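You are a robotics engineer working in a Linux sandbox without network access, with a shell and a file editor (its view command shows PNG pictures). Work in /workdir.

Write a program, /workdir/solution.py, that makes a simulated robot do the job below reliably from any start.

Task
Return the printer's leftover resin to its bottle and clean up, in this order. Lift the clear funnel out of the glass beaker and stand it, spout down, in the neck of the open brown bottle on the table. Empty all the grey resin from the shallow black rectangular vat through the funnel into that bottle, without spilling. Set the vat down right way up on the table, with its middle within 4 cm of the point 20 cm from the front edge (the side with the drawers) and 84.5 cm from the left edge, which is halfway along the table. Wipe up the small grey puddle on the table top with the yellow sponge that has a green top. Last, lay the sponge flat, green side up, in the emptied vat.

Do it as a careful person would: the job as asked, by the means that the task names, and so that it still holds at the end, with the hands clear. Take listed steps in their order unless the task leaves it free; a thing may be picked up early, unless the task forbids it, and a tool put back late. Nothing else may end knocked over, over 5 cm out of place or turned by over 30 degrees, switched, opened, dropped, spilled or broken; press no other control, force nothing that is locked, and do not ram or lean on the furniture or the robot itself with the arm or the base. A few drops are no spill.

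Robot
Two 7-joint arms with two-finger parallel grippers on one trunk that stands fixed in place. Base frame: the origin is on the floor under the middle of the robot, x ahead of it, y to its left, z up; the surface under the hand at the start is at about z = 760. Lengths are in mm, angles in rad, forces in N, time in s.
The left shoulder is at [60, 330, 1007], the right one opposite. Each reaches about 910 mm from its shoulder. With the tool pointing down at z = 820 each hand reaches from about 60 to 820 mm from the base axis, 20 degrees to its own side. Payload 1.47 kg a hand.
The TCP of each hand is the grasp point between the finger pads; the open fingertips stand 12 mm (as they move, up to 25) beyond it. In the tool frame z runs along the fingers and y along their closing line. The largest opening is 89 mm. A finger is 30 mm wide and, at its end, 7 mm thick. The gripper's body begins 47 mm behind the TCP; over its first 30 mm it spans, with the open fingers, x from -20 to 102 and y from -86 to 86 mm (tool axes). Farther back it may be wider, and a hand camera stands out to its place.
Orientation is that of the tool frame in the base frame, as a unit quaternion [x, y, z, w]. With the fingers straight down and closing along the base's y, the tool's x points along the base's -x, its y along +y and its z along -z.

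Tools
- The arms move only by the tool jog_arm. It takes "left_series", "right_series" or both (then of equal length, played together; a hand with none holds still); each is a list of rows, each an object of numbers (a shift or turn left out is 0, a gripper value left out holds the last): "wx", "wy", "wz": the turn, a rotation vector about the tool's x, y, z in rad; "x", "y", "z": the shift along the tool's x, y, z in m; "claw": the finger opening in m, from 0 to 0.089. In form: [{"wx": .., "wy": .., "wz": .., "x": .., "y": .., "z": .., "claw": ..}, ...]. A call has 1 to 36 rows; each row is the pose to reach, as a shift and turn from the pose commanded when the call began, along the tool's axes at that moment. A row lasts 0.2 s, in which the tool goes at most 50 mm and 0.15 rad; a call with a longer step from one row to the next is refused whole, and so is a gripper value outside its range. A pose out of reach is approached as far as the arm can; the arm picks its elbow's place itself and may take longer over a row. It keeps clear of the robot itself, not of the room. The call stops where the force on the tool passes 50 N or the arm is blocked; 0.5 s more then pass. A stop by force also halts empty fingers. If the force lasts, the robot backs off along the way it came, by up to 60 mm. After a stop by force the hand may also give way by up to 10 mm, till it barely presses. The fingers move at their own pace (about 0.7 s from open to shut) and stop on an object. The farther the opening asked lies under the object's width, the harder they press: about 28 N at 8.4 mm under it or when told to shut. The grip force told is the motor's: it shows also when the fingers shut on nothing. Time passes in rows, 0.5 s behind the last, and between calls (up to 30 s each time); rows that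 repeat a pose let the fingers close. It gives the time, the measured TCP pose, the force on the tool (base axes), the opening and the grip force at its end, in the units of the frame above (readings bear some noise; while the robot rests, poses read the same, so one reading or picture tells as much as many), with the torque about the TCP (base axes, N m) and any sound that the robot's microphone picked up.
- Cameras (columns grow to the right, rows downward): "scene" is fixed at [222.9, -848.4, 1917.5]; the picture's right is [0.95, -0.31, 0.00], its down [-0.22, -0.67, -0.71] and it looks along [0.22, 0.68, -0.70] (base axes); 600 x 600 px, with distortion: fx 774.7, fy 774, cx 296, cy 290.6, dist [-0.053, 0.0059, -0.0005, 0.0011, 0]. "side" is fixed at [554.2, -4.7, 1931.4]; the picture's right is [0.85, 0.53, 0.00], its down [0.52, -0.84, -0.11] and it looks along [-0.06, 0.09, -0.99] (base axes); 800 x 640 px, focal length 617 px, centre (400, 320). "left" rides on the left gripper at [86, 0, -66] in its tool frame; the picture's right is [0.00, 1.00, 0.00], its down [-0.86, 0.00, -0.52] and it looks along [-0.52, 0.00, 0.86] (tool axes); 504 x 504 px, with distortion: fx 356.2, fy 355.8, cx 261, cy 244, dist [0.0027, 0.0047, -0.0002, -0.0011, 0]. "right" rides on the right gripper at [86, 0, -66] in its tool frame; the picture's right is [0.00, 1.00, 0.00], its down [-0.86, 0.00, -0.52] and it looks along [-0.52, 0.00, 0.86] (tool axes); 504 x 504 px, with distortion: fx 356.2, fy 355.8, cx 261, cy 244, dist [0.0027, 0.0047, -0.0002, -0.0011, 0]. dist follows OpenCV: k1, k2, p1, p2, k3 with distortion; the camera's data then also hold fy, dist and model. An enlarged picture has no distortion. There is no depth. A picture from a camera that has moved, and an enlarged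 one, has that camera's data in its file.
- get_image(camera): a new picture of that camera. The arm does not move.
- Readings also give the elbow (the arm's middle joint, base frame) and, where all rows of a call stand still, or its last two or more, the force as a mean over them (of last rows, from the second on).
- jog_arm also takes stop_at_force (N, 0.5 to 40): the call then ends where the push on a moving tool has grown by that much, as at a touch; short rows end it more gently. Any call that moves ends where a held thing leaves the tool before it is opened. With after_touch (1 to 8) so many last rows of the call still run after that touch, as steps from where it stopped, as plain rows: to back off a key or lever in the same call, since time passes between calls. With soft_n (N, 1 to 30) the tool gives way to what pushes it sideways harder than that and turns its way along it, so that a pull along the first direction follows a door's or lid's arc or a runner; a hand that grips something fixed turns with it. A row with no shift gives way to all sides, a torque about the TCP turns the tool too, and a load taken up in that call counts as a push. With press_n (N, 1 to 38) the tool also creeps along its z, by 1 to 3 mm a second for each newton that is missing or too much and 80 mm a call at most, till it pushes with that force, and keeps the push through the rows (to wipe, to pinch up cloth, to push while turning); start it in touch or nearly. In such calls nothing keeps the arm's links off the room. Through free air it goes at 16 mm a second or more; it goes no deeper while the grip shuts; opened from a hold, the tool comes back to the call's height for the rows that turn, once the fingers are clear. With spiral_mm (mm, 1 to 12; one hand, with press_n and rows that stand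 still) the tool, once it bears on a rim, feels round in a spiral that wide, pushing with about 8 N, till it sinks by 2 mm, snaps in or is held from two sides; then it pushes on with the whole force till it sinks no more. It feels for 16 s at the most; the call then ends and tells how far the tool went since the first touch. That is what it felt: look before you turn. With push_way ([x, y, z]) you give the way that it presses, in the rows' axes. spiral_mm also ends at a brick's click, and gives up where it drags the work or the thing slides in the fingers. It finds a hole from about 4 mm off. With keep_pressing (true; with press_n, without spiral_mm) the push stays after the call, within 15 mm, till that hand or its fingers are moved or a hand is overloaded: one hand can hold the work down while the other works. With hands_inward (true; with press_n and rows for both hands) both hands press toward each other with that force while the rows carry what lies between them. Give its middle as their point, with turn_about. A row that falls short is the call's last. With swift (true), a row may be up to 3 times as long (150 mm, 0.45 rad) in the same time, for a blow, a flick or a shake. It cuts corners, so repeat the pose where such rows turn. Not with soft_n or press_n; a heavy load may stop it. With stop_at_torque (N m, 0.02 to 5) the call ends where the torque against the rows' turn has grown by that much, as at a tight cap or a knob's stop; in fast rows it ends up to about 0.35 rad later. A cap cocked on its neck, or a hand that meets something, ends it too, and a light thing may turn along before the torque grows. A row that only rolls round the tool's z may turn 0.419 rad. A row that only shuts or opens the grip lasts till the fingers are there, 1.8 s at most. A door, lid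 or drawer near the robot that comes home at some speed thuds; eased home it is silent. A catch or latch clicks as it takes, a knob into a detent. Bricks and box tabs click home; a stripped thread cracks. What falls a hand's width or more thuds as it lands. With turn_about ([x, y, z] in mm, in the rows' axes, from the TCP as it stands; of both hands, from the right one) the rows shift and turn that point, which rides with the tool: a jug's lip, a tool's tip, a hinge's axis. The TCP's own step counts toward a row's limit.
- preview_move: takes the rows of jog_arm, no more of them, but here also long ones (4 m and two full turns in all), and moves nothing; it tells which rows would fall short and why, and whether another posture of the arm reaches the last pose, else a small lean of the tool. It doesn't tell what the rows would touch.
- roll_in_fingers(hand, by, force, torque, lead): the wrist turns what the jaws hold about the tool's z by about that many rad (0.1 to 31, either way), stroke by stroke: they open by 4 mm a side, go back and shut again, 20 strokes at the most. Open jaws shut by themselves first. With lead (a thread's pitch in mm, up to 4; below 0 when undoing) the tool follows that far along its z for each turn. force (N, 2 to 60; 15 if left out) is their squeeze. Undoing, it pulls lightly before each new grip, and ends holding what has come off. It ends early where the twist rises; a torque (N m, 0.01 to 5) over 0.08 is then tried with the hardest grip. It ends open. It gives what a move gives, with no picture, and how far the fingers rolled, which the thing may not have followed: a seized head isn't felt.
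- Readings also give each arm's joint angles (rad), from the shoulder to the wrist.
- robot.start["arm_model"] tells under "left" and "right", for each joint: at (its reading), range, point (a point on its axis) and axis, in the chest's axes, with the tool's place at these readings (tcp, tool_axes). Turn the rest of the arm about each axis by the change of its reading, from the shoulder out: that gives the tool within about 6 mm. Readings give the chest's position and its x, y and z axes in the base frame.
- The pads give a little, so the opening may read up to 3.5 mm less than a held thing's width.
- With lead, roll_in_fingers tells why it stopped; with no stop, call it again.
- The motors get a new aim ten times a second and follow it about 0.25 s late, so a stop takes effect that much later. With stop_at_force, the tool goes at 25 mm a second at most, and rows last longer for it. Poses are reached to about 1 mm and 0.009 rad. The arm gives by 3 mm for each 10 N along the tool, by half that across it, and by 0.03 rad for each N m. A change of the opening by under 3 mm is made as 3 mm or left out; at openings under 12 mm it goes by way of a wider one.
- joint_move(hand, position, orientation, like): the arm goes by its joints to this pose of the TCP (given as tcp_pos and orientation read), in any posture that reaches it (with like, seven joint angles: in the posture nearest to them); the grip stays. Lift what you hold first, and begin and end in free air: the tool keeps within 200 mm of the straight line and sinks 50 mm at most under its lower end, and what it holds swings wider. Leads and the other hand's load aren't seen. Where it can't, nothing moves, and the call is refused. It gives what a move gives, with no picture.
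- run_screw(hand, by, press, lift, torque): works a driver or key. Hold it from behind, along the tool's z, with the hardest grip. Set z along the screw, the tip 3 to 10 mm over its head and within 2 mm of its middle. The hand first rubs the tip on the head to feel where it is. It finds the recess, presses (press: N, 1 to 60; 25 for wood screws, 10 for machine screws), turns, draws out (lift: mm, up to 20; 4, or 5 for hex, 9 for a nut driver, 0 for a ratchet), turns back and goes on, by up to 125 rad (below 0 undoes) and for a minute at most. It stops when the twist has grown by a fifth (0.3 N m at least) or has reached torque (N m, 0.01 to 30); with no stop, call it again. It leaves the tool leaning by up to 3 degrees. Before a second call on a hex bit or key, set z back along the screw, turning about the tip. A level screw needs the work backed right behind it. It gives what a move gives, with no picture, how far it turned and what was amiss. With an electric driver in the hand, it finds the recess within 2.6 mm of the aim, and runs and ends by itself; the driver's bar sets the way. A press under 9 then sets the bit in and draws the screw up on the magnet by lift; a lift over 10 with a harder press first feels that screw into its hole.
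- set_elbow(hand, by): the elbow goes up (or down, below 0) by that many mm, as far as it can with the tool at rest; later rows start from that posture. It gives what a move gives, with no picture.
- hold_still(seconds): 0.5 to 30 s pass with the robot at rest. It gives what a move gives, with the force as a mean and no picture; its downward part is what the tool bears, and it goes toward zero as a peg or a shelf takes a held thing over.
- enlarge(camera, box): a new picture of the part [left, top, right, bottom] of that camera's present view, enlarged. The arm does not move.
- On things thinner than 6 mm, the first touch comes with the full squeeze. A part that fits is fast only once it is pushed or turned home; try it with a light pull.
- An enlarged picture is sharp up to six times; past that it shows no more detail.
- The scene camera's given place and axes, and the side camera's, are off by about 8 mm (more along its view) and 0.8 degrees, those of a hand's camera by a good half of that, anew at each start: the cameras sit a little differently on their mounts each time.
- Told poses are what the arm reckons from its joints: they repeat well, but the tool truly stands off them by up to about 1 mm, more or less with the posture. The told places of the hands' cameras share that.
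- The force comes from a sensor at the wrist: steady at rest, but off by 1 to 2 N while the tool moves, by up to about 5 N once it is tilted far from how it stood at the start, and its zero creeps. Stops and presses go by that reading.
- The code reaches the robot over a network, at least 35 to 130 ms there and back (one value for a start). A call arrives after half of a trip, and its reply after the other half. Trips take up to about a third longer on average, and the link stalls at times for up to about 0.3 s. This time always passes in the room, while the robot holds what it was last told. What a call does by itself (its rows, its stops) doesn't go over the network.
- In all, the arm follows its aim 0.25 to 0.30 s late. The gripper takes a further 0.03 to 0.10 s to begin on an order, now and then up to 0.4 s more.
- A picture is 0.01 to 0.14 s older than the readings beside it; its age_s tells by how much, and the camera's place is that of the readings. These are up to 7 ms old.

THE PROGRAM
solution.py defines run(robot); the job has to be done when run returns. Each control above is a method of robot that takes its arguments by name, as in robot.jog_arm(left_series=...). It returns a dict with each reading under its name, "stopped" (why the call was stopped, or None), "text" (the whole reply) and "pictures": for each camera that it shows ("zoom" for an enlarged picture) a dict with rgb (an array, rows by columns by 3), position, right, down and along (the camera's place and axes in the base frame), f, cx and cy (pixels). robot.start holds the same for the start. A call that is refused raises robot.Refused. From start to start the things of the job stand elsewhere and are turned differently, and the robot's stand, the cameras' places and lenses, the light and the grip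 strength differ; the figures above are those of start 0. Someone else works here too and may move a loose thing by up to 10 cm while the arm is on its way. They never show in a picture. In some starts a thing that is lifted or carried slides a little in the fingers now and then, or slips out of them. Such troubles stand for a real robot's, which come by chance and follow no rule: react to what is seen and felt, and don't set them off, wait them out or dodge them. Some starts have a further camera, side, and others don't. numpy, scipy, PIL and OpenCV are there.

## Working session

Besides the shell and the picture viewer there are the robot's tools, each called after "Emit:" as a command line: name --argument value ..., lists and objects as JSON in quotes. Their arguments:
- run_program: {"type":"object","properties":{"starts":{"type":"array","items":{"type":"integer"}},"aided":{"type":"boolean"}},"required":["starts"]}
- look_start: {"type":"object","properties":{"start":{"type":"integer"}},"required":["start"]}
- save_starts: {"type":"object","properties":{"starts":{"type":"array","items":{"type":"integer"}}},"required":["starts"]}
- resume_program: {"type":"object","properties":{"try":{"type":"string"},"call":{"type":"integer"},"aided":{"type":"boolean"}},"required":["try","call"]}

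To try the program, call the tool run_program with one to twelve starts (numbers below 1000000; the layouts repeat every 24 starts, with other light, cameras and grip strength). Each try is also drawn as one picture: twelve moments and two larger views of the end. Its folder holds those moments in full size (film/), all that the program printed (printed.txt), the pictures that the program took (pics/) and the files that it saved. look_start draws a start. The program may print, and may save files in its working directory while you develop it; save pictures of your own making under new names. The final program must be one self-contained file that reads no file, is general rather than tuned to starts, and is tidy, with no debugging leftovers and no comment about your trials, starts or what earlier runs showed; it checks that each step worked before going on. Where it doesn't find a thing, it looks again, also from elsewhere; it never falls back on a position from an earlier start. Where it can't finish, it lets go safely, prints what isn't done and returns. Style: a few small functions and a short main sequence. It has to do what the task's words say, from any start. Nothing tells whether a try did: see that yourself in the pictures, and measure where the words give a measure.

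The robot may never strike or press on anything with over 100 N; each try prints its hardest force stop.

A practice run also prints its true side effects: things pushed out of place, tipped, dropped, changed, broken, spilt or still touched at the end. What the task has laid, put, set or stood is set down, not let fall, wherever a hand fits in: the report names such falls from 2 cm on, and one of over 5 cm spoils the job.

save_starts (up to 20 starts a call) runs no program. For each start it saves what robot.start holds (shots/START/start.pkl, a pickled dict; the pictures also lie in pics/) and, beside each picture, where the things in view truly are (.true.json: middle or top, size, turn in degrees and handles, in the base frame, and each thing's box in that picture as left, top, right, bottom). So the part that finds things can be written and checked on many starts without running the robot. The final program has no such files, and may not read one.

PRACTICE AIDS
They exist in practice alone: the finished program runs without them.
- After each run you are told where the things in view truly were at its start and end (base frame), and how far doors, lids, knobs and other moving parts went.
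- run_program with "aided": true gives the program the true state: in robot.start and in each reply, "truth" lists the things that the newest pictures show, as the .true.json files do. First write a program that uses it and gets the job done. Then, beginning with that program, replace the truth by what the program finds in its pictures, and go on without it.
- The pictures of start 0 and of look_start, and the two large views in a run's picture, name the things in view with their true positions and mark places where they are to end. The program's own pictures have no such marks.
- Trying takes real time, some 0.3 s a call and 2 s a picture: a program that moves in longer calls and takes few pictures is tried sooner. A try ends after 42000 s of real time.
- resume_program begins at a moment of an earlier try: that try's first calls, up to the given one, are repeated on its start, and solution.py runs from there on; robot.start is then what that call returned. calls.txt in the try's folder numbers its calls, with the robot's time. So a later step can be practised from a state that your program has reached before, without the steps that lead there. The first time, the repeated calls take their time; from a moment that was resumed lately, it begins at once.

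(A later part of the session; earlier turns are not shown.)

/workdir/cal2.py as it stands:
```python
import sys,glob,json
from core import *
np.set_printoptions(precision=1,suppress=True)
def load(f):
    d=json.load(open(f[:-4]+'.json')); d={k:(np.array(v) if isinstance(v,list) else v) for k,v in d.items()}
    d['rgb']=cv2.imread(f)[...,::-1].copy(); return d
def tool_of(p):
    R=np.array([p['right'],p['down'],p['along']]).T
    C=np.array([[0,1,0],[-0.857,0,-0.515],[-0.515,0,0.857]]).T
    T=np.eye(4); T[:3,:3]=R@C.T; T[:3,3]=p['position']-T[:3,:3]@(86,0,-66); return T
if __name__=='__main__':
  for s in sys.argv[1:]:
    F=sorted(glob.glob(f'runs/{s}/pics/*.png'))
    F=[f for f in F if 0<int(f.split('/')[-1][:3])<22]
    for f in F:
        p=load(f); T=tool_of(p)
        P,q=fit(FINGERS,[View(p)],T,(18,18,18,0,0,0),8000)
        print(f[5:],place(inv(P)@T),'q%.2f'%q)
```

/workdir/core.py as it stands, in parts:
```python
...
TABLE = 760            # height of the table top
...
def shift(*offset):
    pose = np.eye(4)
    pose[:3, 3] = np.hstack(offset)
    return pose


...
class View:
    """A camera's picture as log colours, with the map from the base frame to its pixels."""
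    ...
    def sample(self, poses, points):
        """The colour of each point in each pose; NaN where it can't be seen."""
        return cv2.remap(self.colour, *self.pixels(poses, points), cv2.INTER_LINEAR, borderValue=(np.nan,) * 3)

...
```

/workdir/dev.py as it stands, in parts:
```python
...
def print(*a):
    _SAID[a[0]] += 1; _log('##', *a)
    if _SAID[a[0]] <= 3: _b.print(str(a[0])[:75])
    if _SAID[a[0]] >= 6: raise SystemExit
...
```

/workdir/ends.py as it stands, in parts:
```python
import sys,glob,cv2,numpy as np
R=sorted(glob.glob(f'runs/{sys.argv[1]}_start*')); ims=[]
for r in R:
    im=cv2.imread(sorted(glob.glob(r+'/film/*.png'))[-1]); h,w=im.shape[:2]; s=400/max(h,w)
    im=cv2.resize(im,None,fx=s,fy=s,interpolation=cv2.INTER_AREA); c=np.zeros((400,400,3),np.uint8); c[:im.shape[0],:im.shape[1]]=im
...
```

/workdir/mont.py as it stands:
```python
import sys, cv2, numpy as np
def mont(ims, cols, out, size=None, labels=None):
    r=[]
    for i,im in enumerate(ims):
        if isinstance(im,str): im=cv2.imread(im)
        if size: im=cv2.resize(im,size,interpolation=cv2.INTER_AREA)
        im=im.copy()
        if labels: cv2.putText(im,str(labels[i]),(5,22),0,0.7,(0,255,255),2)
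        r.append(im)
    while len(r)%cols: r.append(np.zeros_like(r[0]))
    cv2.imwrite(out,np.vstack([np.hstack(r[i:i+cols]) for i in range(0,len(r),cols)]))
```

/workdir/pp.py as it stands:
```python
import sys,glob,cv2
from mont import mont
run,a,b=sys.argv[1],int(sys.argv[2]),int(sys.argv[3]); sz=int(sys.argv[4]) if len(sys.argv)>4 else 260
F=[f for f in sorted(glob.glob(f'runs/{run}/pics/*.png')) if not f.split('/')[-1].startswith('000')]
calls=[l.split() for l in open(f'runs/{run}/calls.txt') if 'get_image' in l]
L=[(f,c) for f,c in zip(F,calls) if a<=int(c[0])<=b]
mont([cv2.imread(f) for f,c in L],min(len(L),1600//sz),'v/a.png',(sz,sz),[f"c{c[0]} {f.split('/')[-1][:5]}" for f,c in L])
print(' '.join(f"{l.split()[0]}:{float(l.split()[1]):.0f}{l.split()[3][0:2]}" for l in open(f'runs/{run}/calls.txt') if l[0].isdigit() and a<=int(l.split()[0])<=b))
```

```bash
cd /workdir; cmp core.py solution.py && cmp solution.py runs/031_start179/solution.py && echo "solution.py is the tried version"; cat > fin.py <<'EOF'
import sys,glob,cv2,numpy as np
from core import *
from cal2 import load
R=sorted(glob.glob(f'runs/{sys.argv[1]}_start*')); ims=[]
GOALS={168:(483,-136),169:(482,-87),170:(432,-87),171:(382,-137),172:(482,-87),173:(482,-137),174:(432,-87),175:(382,-137),176:(432,-137),177:(482,-87),178:(482,-137),179:(482,-87)}
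ENDS={168:(488,-137),169:(483,-91),170:(432,-92),171:(379,-142),172:(488,-86),173:(482,-139),174:(435,-88),175:(392,-143),176:(437,-138),177:(479,-97),178:(482,-144),179:(483,-90)}
print({n:round(float(np.hypot(*np.subtract(ENDS[n],GOALS[n])))) for n in GOALS})
g=np.array([(x,y,0) for x,y in product(np.arange(100,-100,-1.),repeat=2)])
for r in R:
    n=int(r.split('start')[-1]); c=np.r_[np.add(GOALS[n],(-21,192)),TABLE]
    F=[f for f in sorted(glob.glob(r+'/pics/*.png')) if not f.split('/')[-1].startswith('000')]
    end=cv2.imread(sorted(glob.glob(r+'/film/*.png'))[-1]); end=end[:,(end.shape[1]-end.shape[0])//2:][:,:end.shape[0]]
    def spot(f): return np.nan_to_num(np.exp(View(load(f)).sample(shift(c)[None],g)[0])-10).reshape(200,200,3)[...,::-1].clip(0,255).astype(np.uint8)
    row=[cv2.resize(end,(200,200),interpolation=cv2.INTER_AREA),spot(F[-4]),cv2.resize(cv2.imread(F[-1]),(200,200),interpolation=cv2.INTER_AREA)]
    row=np.hstack(row); cv2.putText(row,str(n),(4,18),0,.6,(0,255,255),2); ims.append(row)
cv2.imwrite('v/e.png',np.vstack([np.hstack(ims[i:i+2]) for i in range(0,len(ims),2)]))
EOF
python fin.py 031
```

```text
solution.py is the tried version
{168: 5, 169: 4, 170: 5, 171: 6, 172: 6, 173: 2, 174: 3, 175: 12, 176: 5, 177: 10, 178: 7, 179: 3}Traceback (most recent call last):
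  File "/workdir/fin.py", line 14, in <module>
    row=[cv2.resize(end,(200,200),interpolation=cv2.INTER_AREA),spot(F[-4]),cv2.resize(cv2.imread(F[-1]),(200,200),interpolation=cv2.INTER_AREA)]
                                                                ~~~~^^^^^^^
  File "/workdir/fin.py", line 13, in spot
    def spot(f): return np.nan_to_num(np.exp(View(load(f)).sample(shift(c)[None],g)[0])-10).reshape(200,200,3)[...,::-1].clip(0,255).astype(np.uint8)
                                             ~~~~~~~~~~~~~~~~~~~~^^^^^^^^^^^^^^^^^^
  File "/workdir/core.py", line 180, in sample
    return cv2.remap(self.colour, *self.pixels(poses, points), cv2.INTER_LINEAR, borderValue=(np.nan,) * 3)
           ~~~~~~~~~^^^^^^^^^^^^^^^^^^^^^^^^^^^^^^^^^^^^^^^^^^^^^^^^^^^^^^^^^^^^^^^^^^^^^^^^^^^^^^^^^^^^^^^
cv2.error: OpenCV(4.12.0) /io/opencv/modules/imgproc/src/imgwarp.cpp:1713: error: (-215:Assertion failed) dst.cols < SHRT_MAX && dst.rows < SHRT_MAX && src.cols < SHRT_MAX && src.rows < SHRT_MAX in function 'remap'
```

View /workdir/v/e.png

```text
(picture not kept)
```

View /workdir/runs/031_start179/film.png

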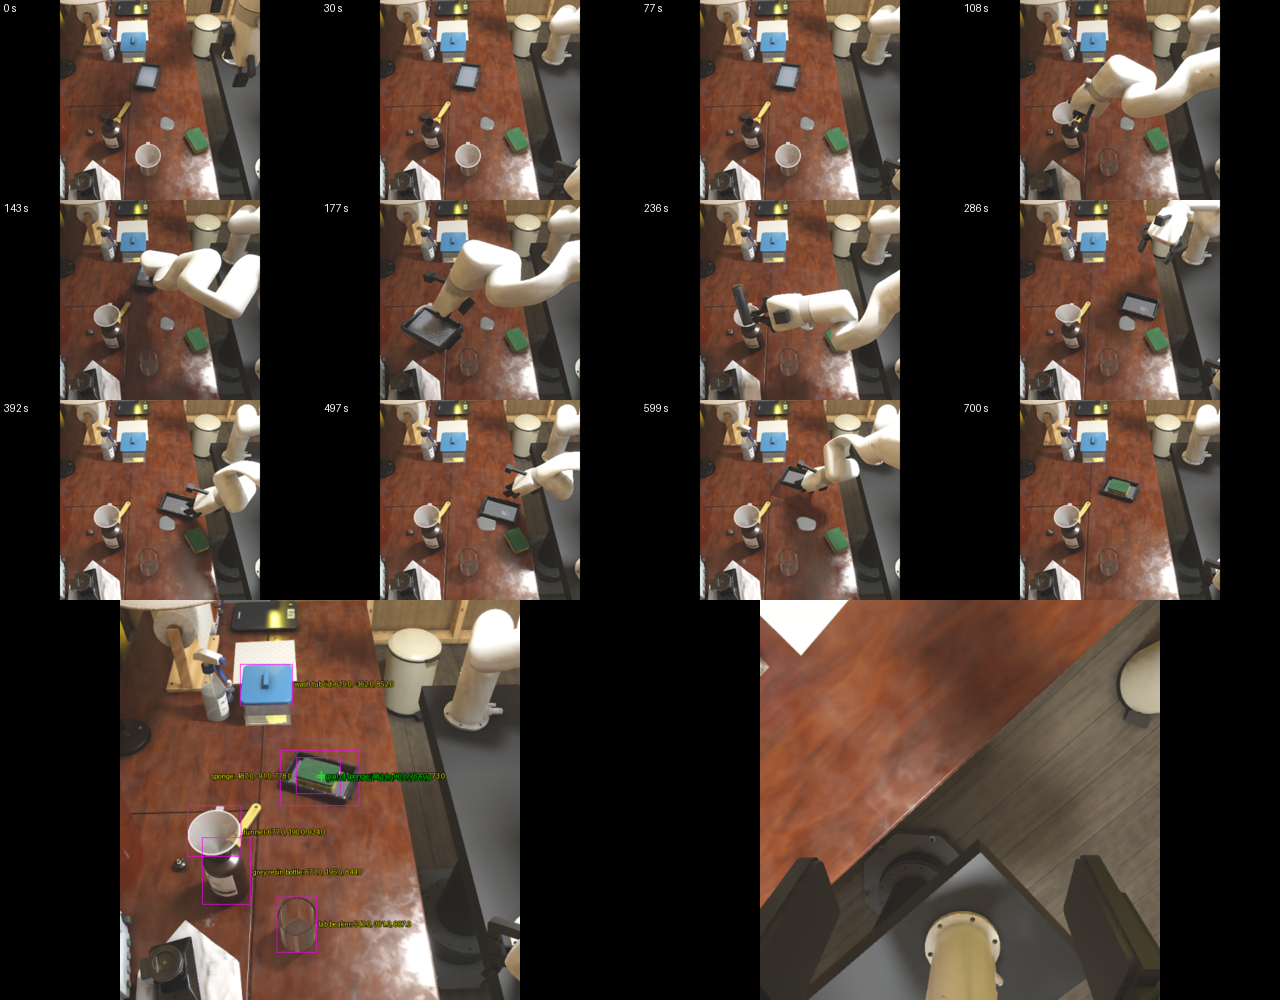

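```bash
cd /workdir && sed -i 's/np.arange(100,-100,-1.)/np.arange(90,-90,-1.)/; s/return np.nan_to_num(np.exp(View(load(f)).sample(shift(c)\[None\],g)\[0\])-10).reshape(200,200,3)\[...,::-1\].clip(0,255).astype(np.uint8)/return cv2.resize(np.nan_to_num(np.exp(View(load(f)).sample(shift(c)[None],g)[0])-10).reshape(180,180,3)[...,::-1].clip(0,255).astype(np.uint8),(200,200))/' fin.py && sed -i 's/spot(F\[-4\]),/spot(F[-4]),cv2.resize(cv2.imread(F[-3])[:200,150:350],(200,200)),/' fin.py && python fin.py 031 && python - <<'EOF'
import glob,cv2,numpy as np
# the last hand picture before each try's "held thing left" / slide, by way of the call list
for n in (172,175,179):
    L=[l.split() for l in open(f'runs/031_start{n}/calls.txt') if l[0].isdigit()]
    print(n,[ (l[0],l[1]) for l in L if l[3]=='hold_still'])
EOF
python pp.py 031_start172 36 125 160 >/dev/null; cp v/a.png v/b.png; python pp.py 031_start175 36 120 160 > /dev/null; python -c "
import cv2,numpy as np
a,b=cv2.imread('v/b.png'),cv2.imread('v/a.png'); cv2.imwrite('v/a.png',np.vstack([a,np.full((8,a.shape[1],3),255,np.uint8),b]))"
```

```text
{168: 5, 169: 4, 170: 5, 171: 6, 172: 6, 173: 2, 174: 3, 175: 12, 176: 5, 177: 10, 178: 7, 179: 3}
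172 [('132', '443.4'), ('134', '450.1'), ('136', '456.8'), ('138', '463.4'), ('140', '470.1')]
175 [('122', '424.0'), ('124', '430.6'), ('126', '437.3'), ('128', '443.9'), ('130', '450.6')]
179 [('65', '216.0'), ('67', '222.8'), ('69', '229.4'), ('71', '236.1'), ('73', '242.7')]
```

View /workdir/v/e.png

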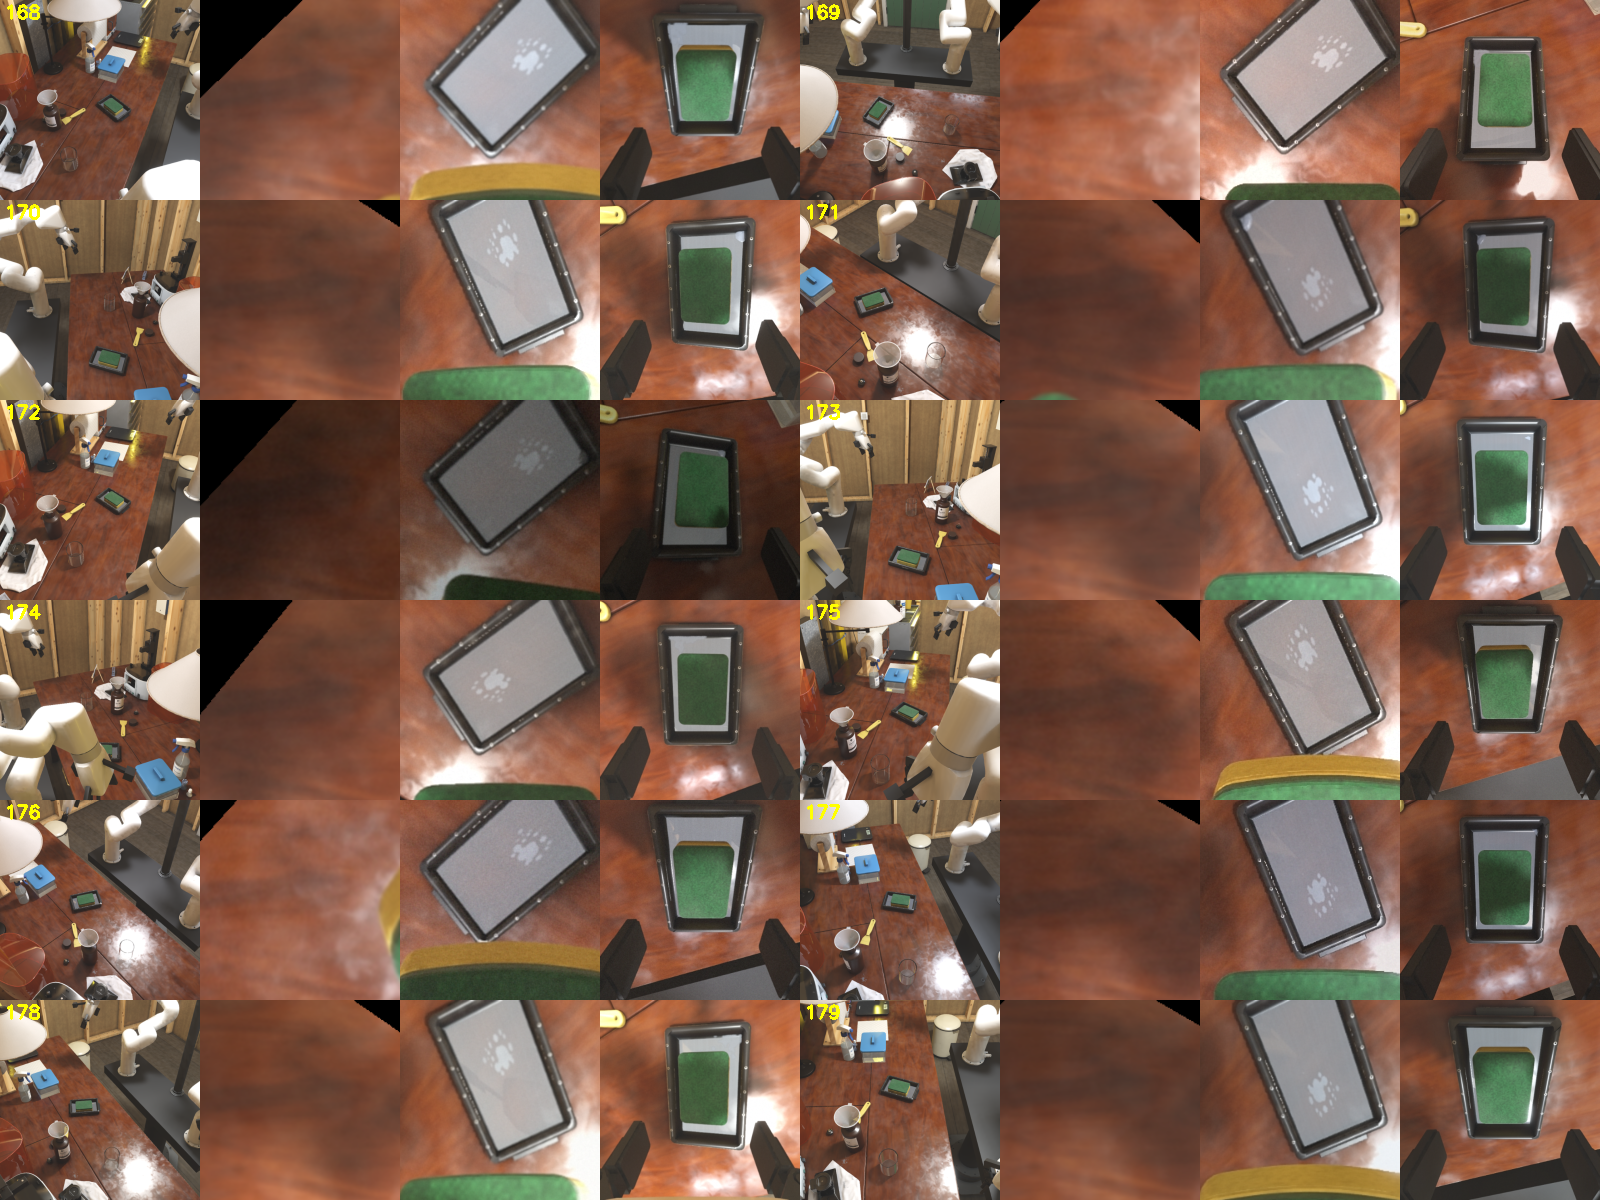

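View /workdir/v/a.png

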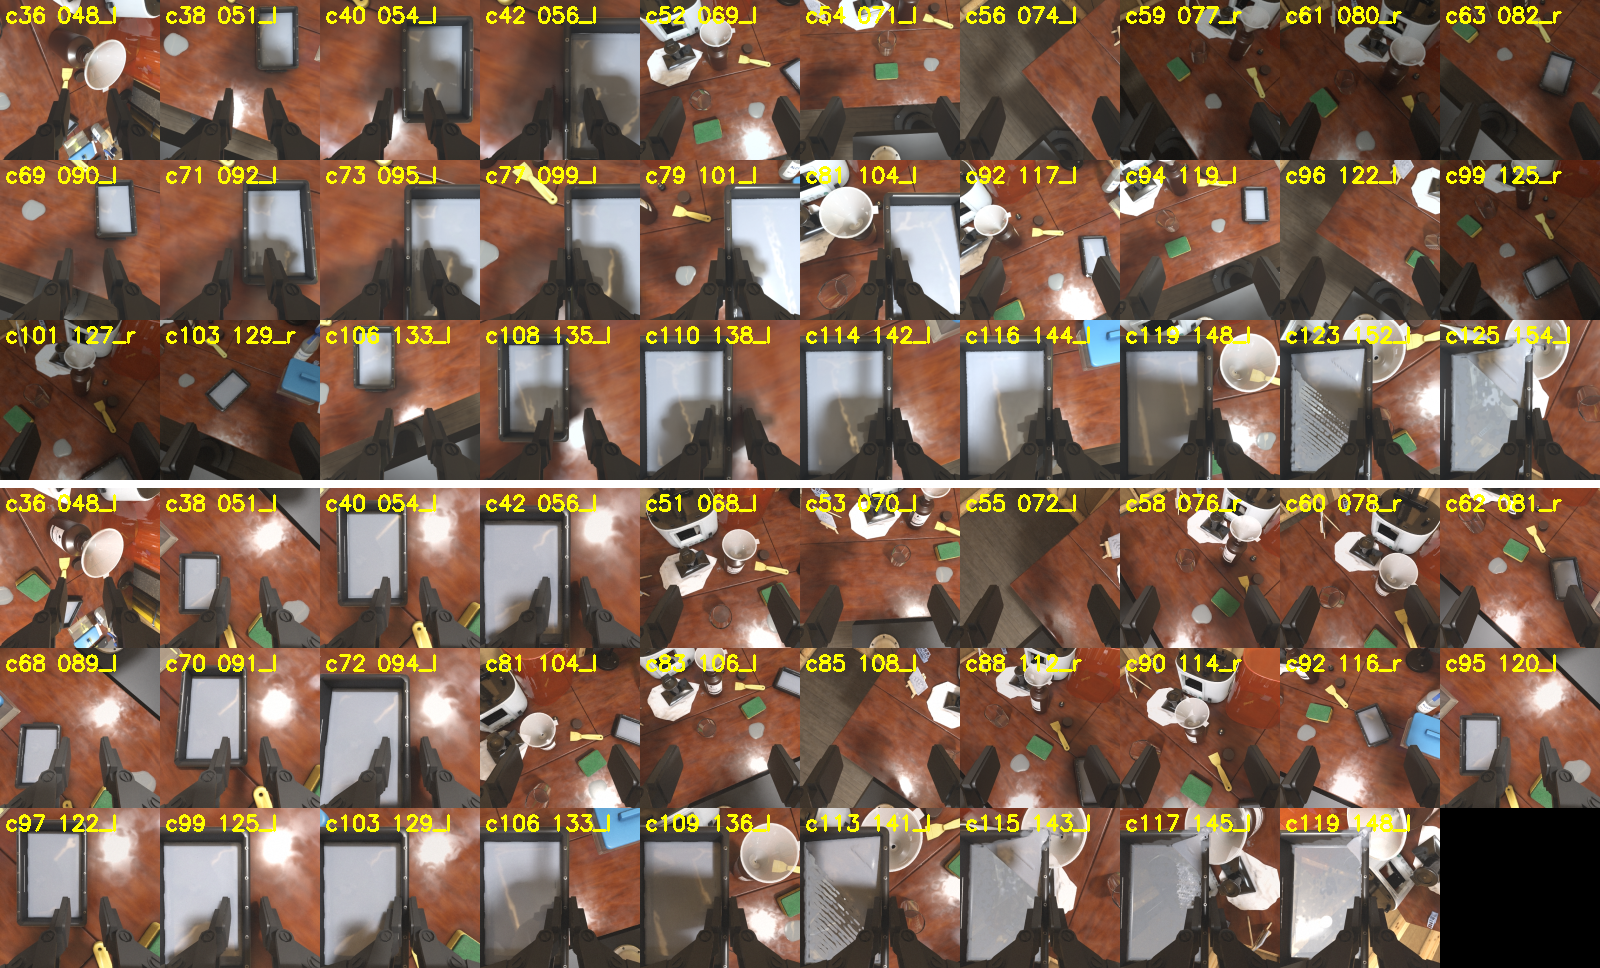

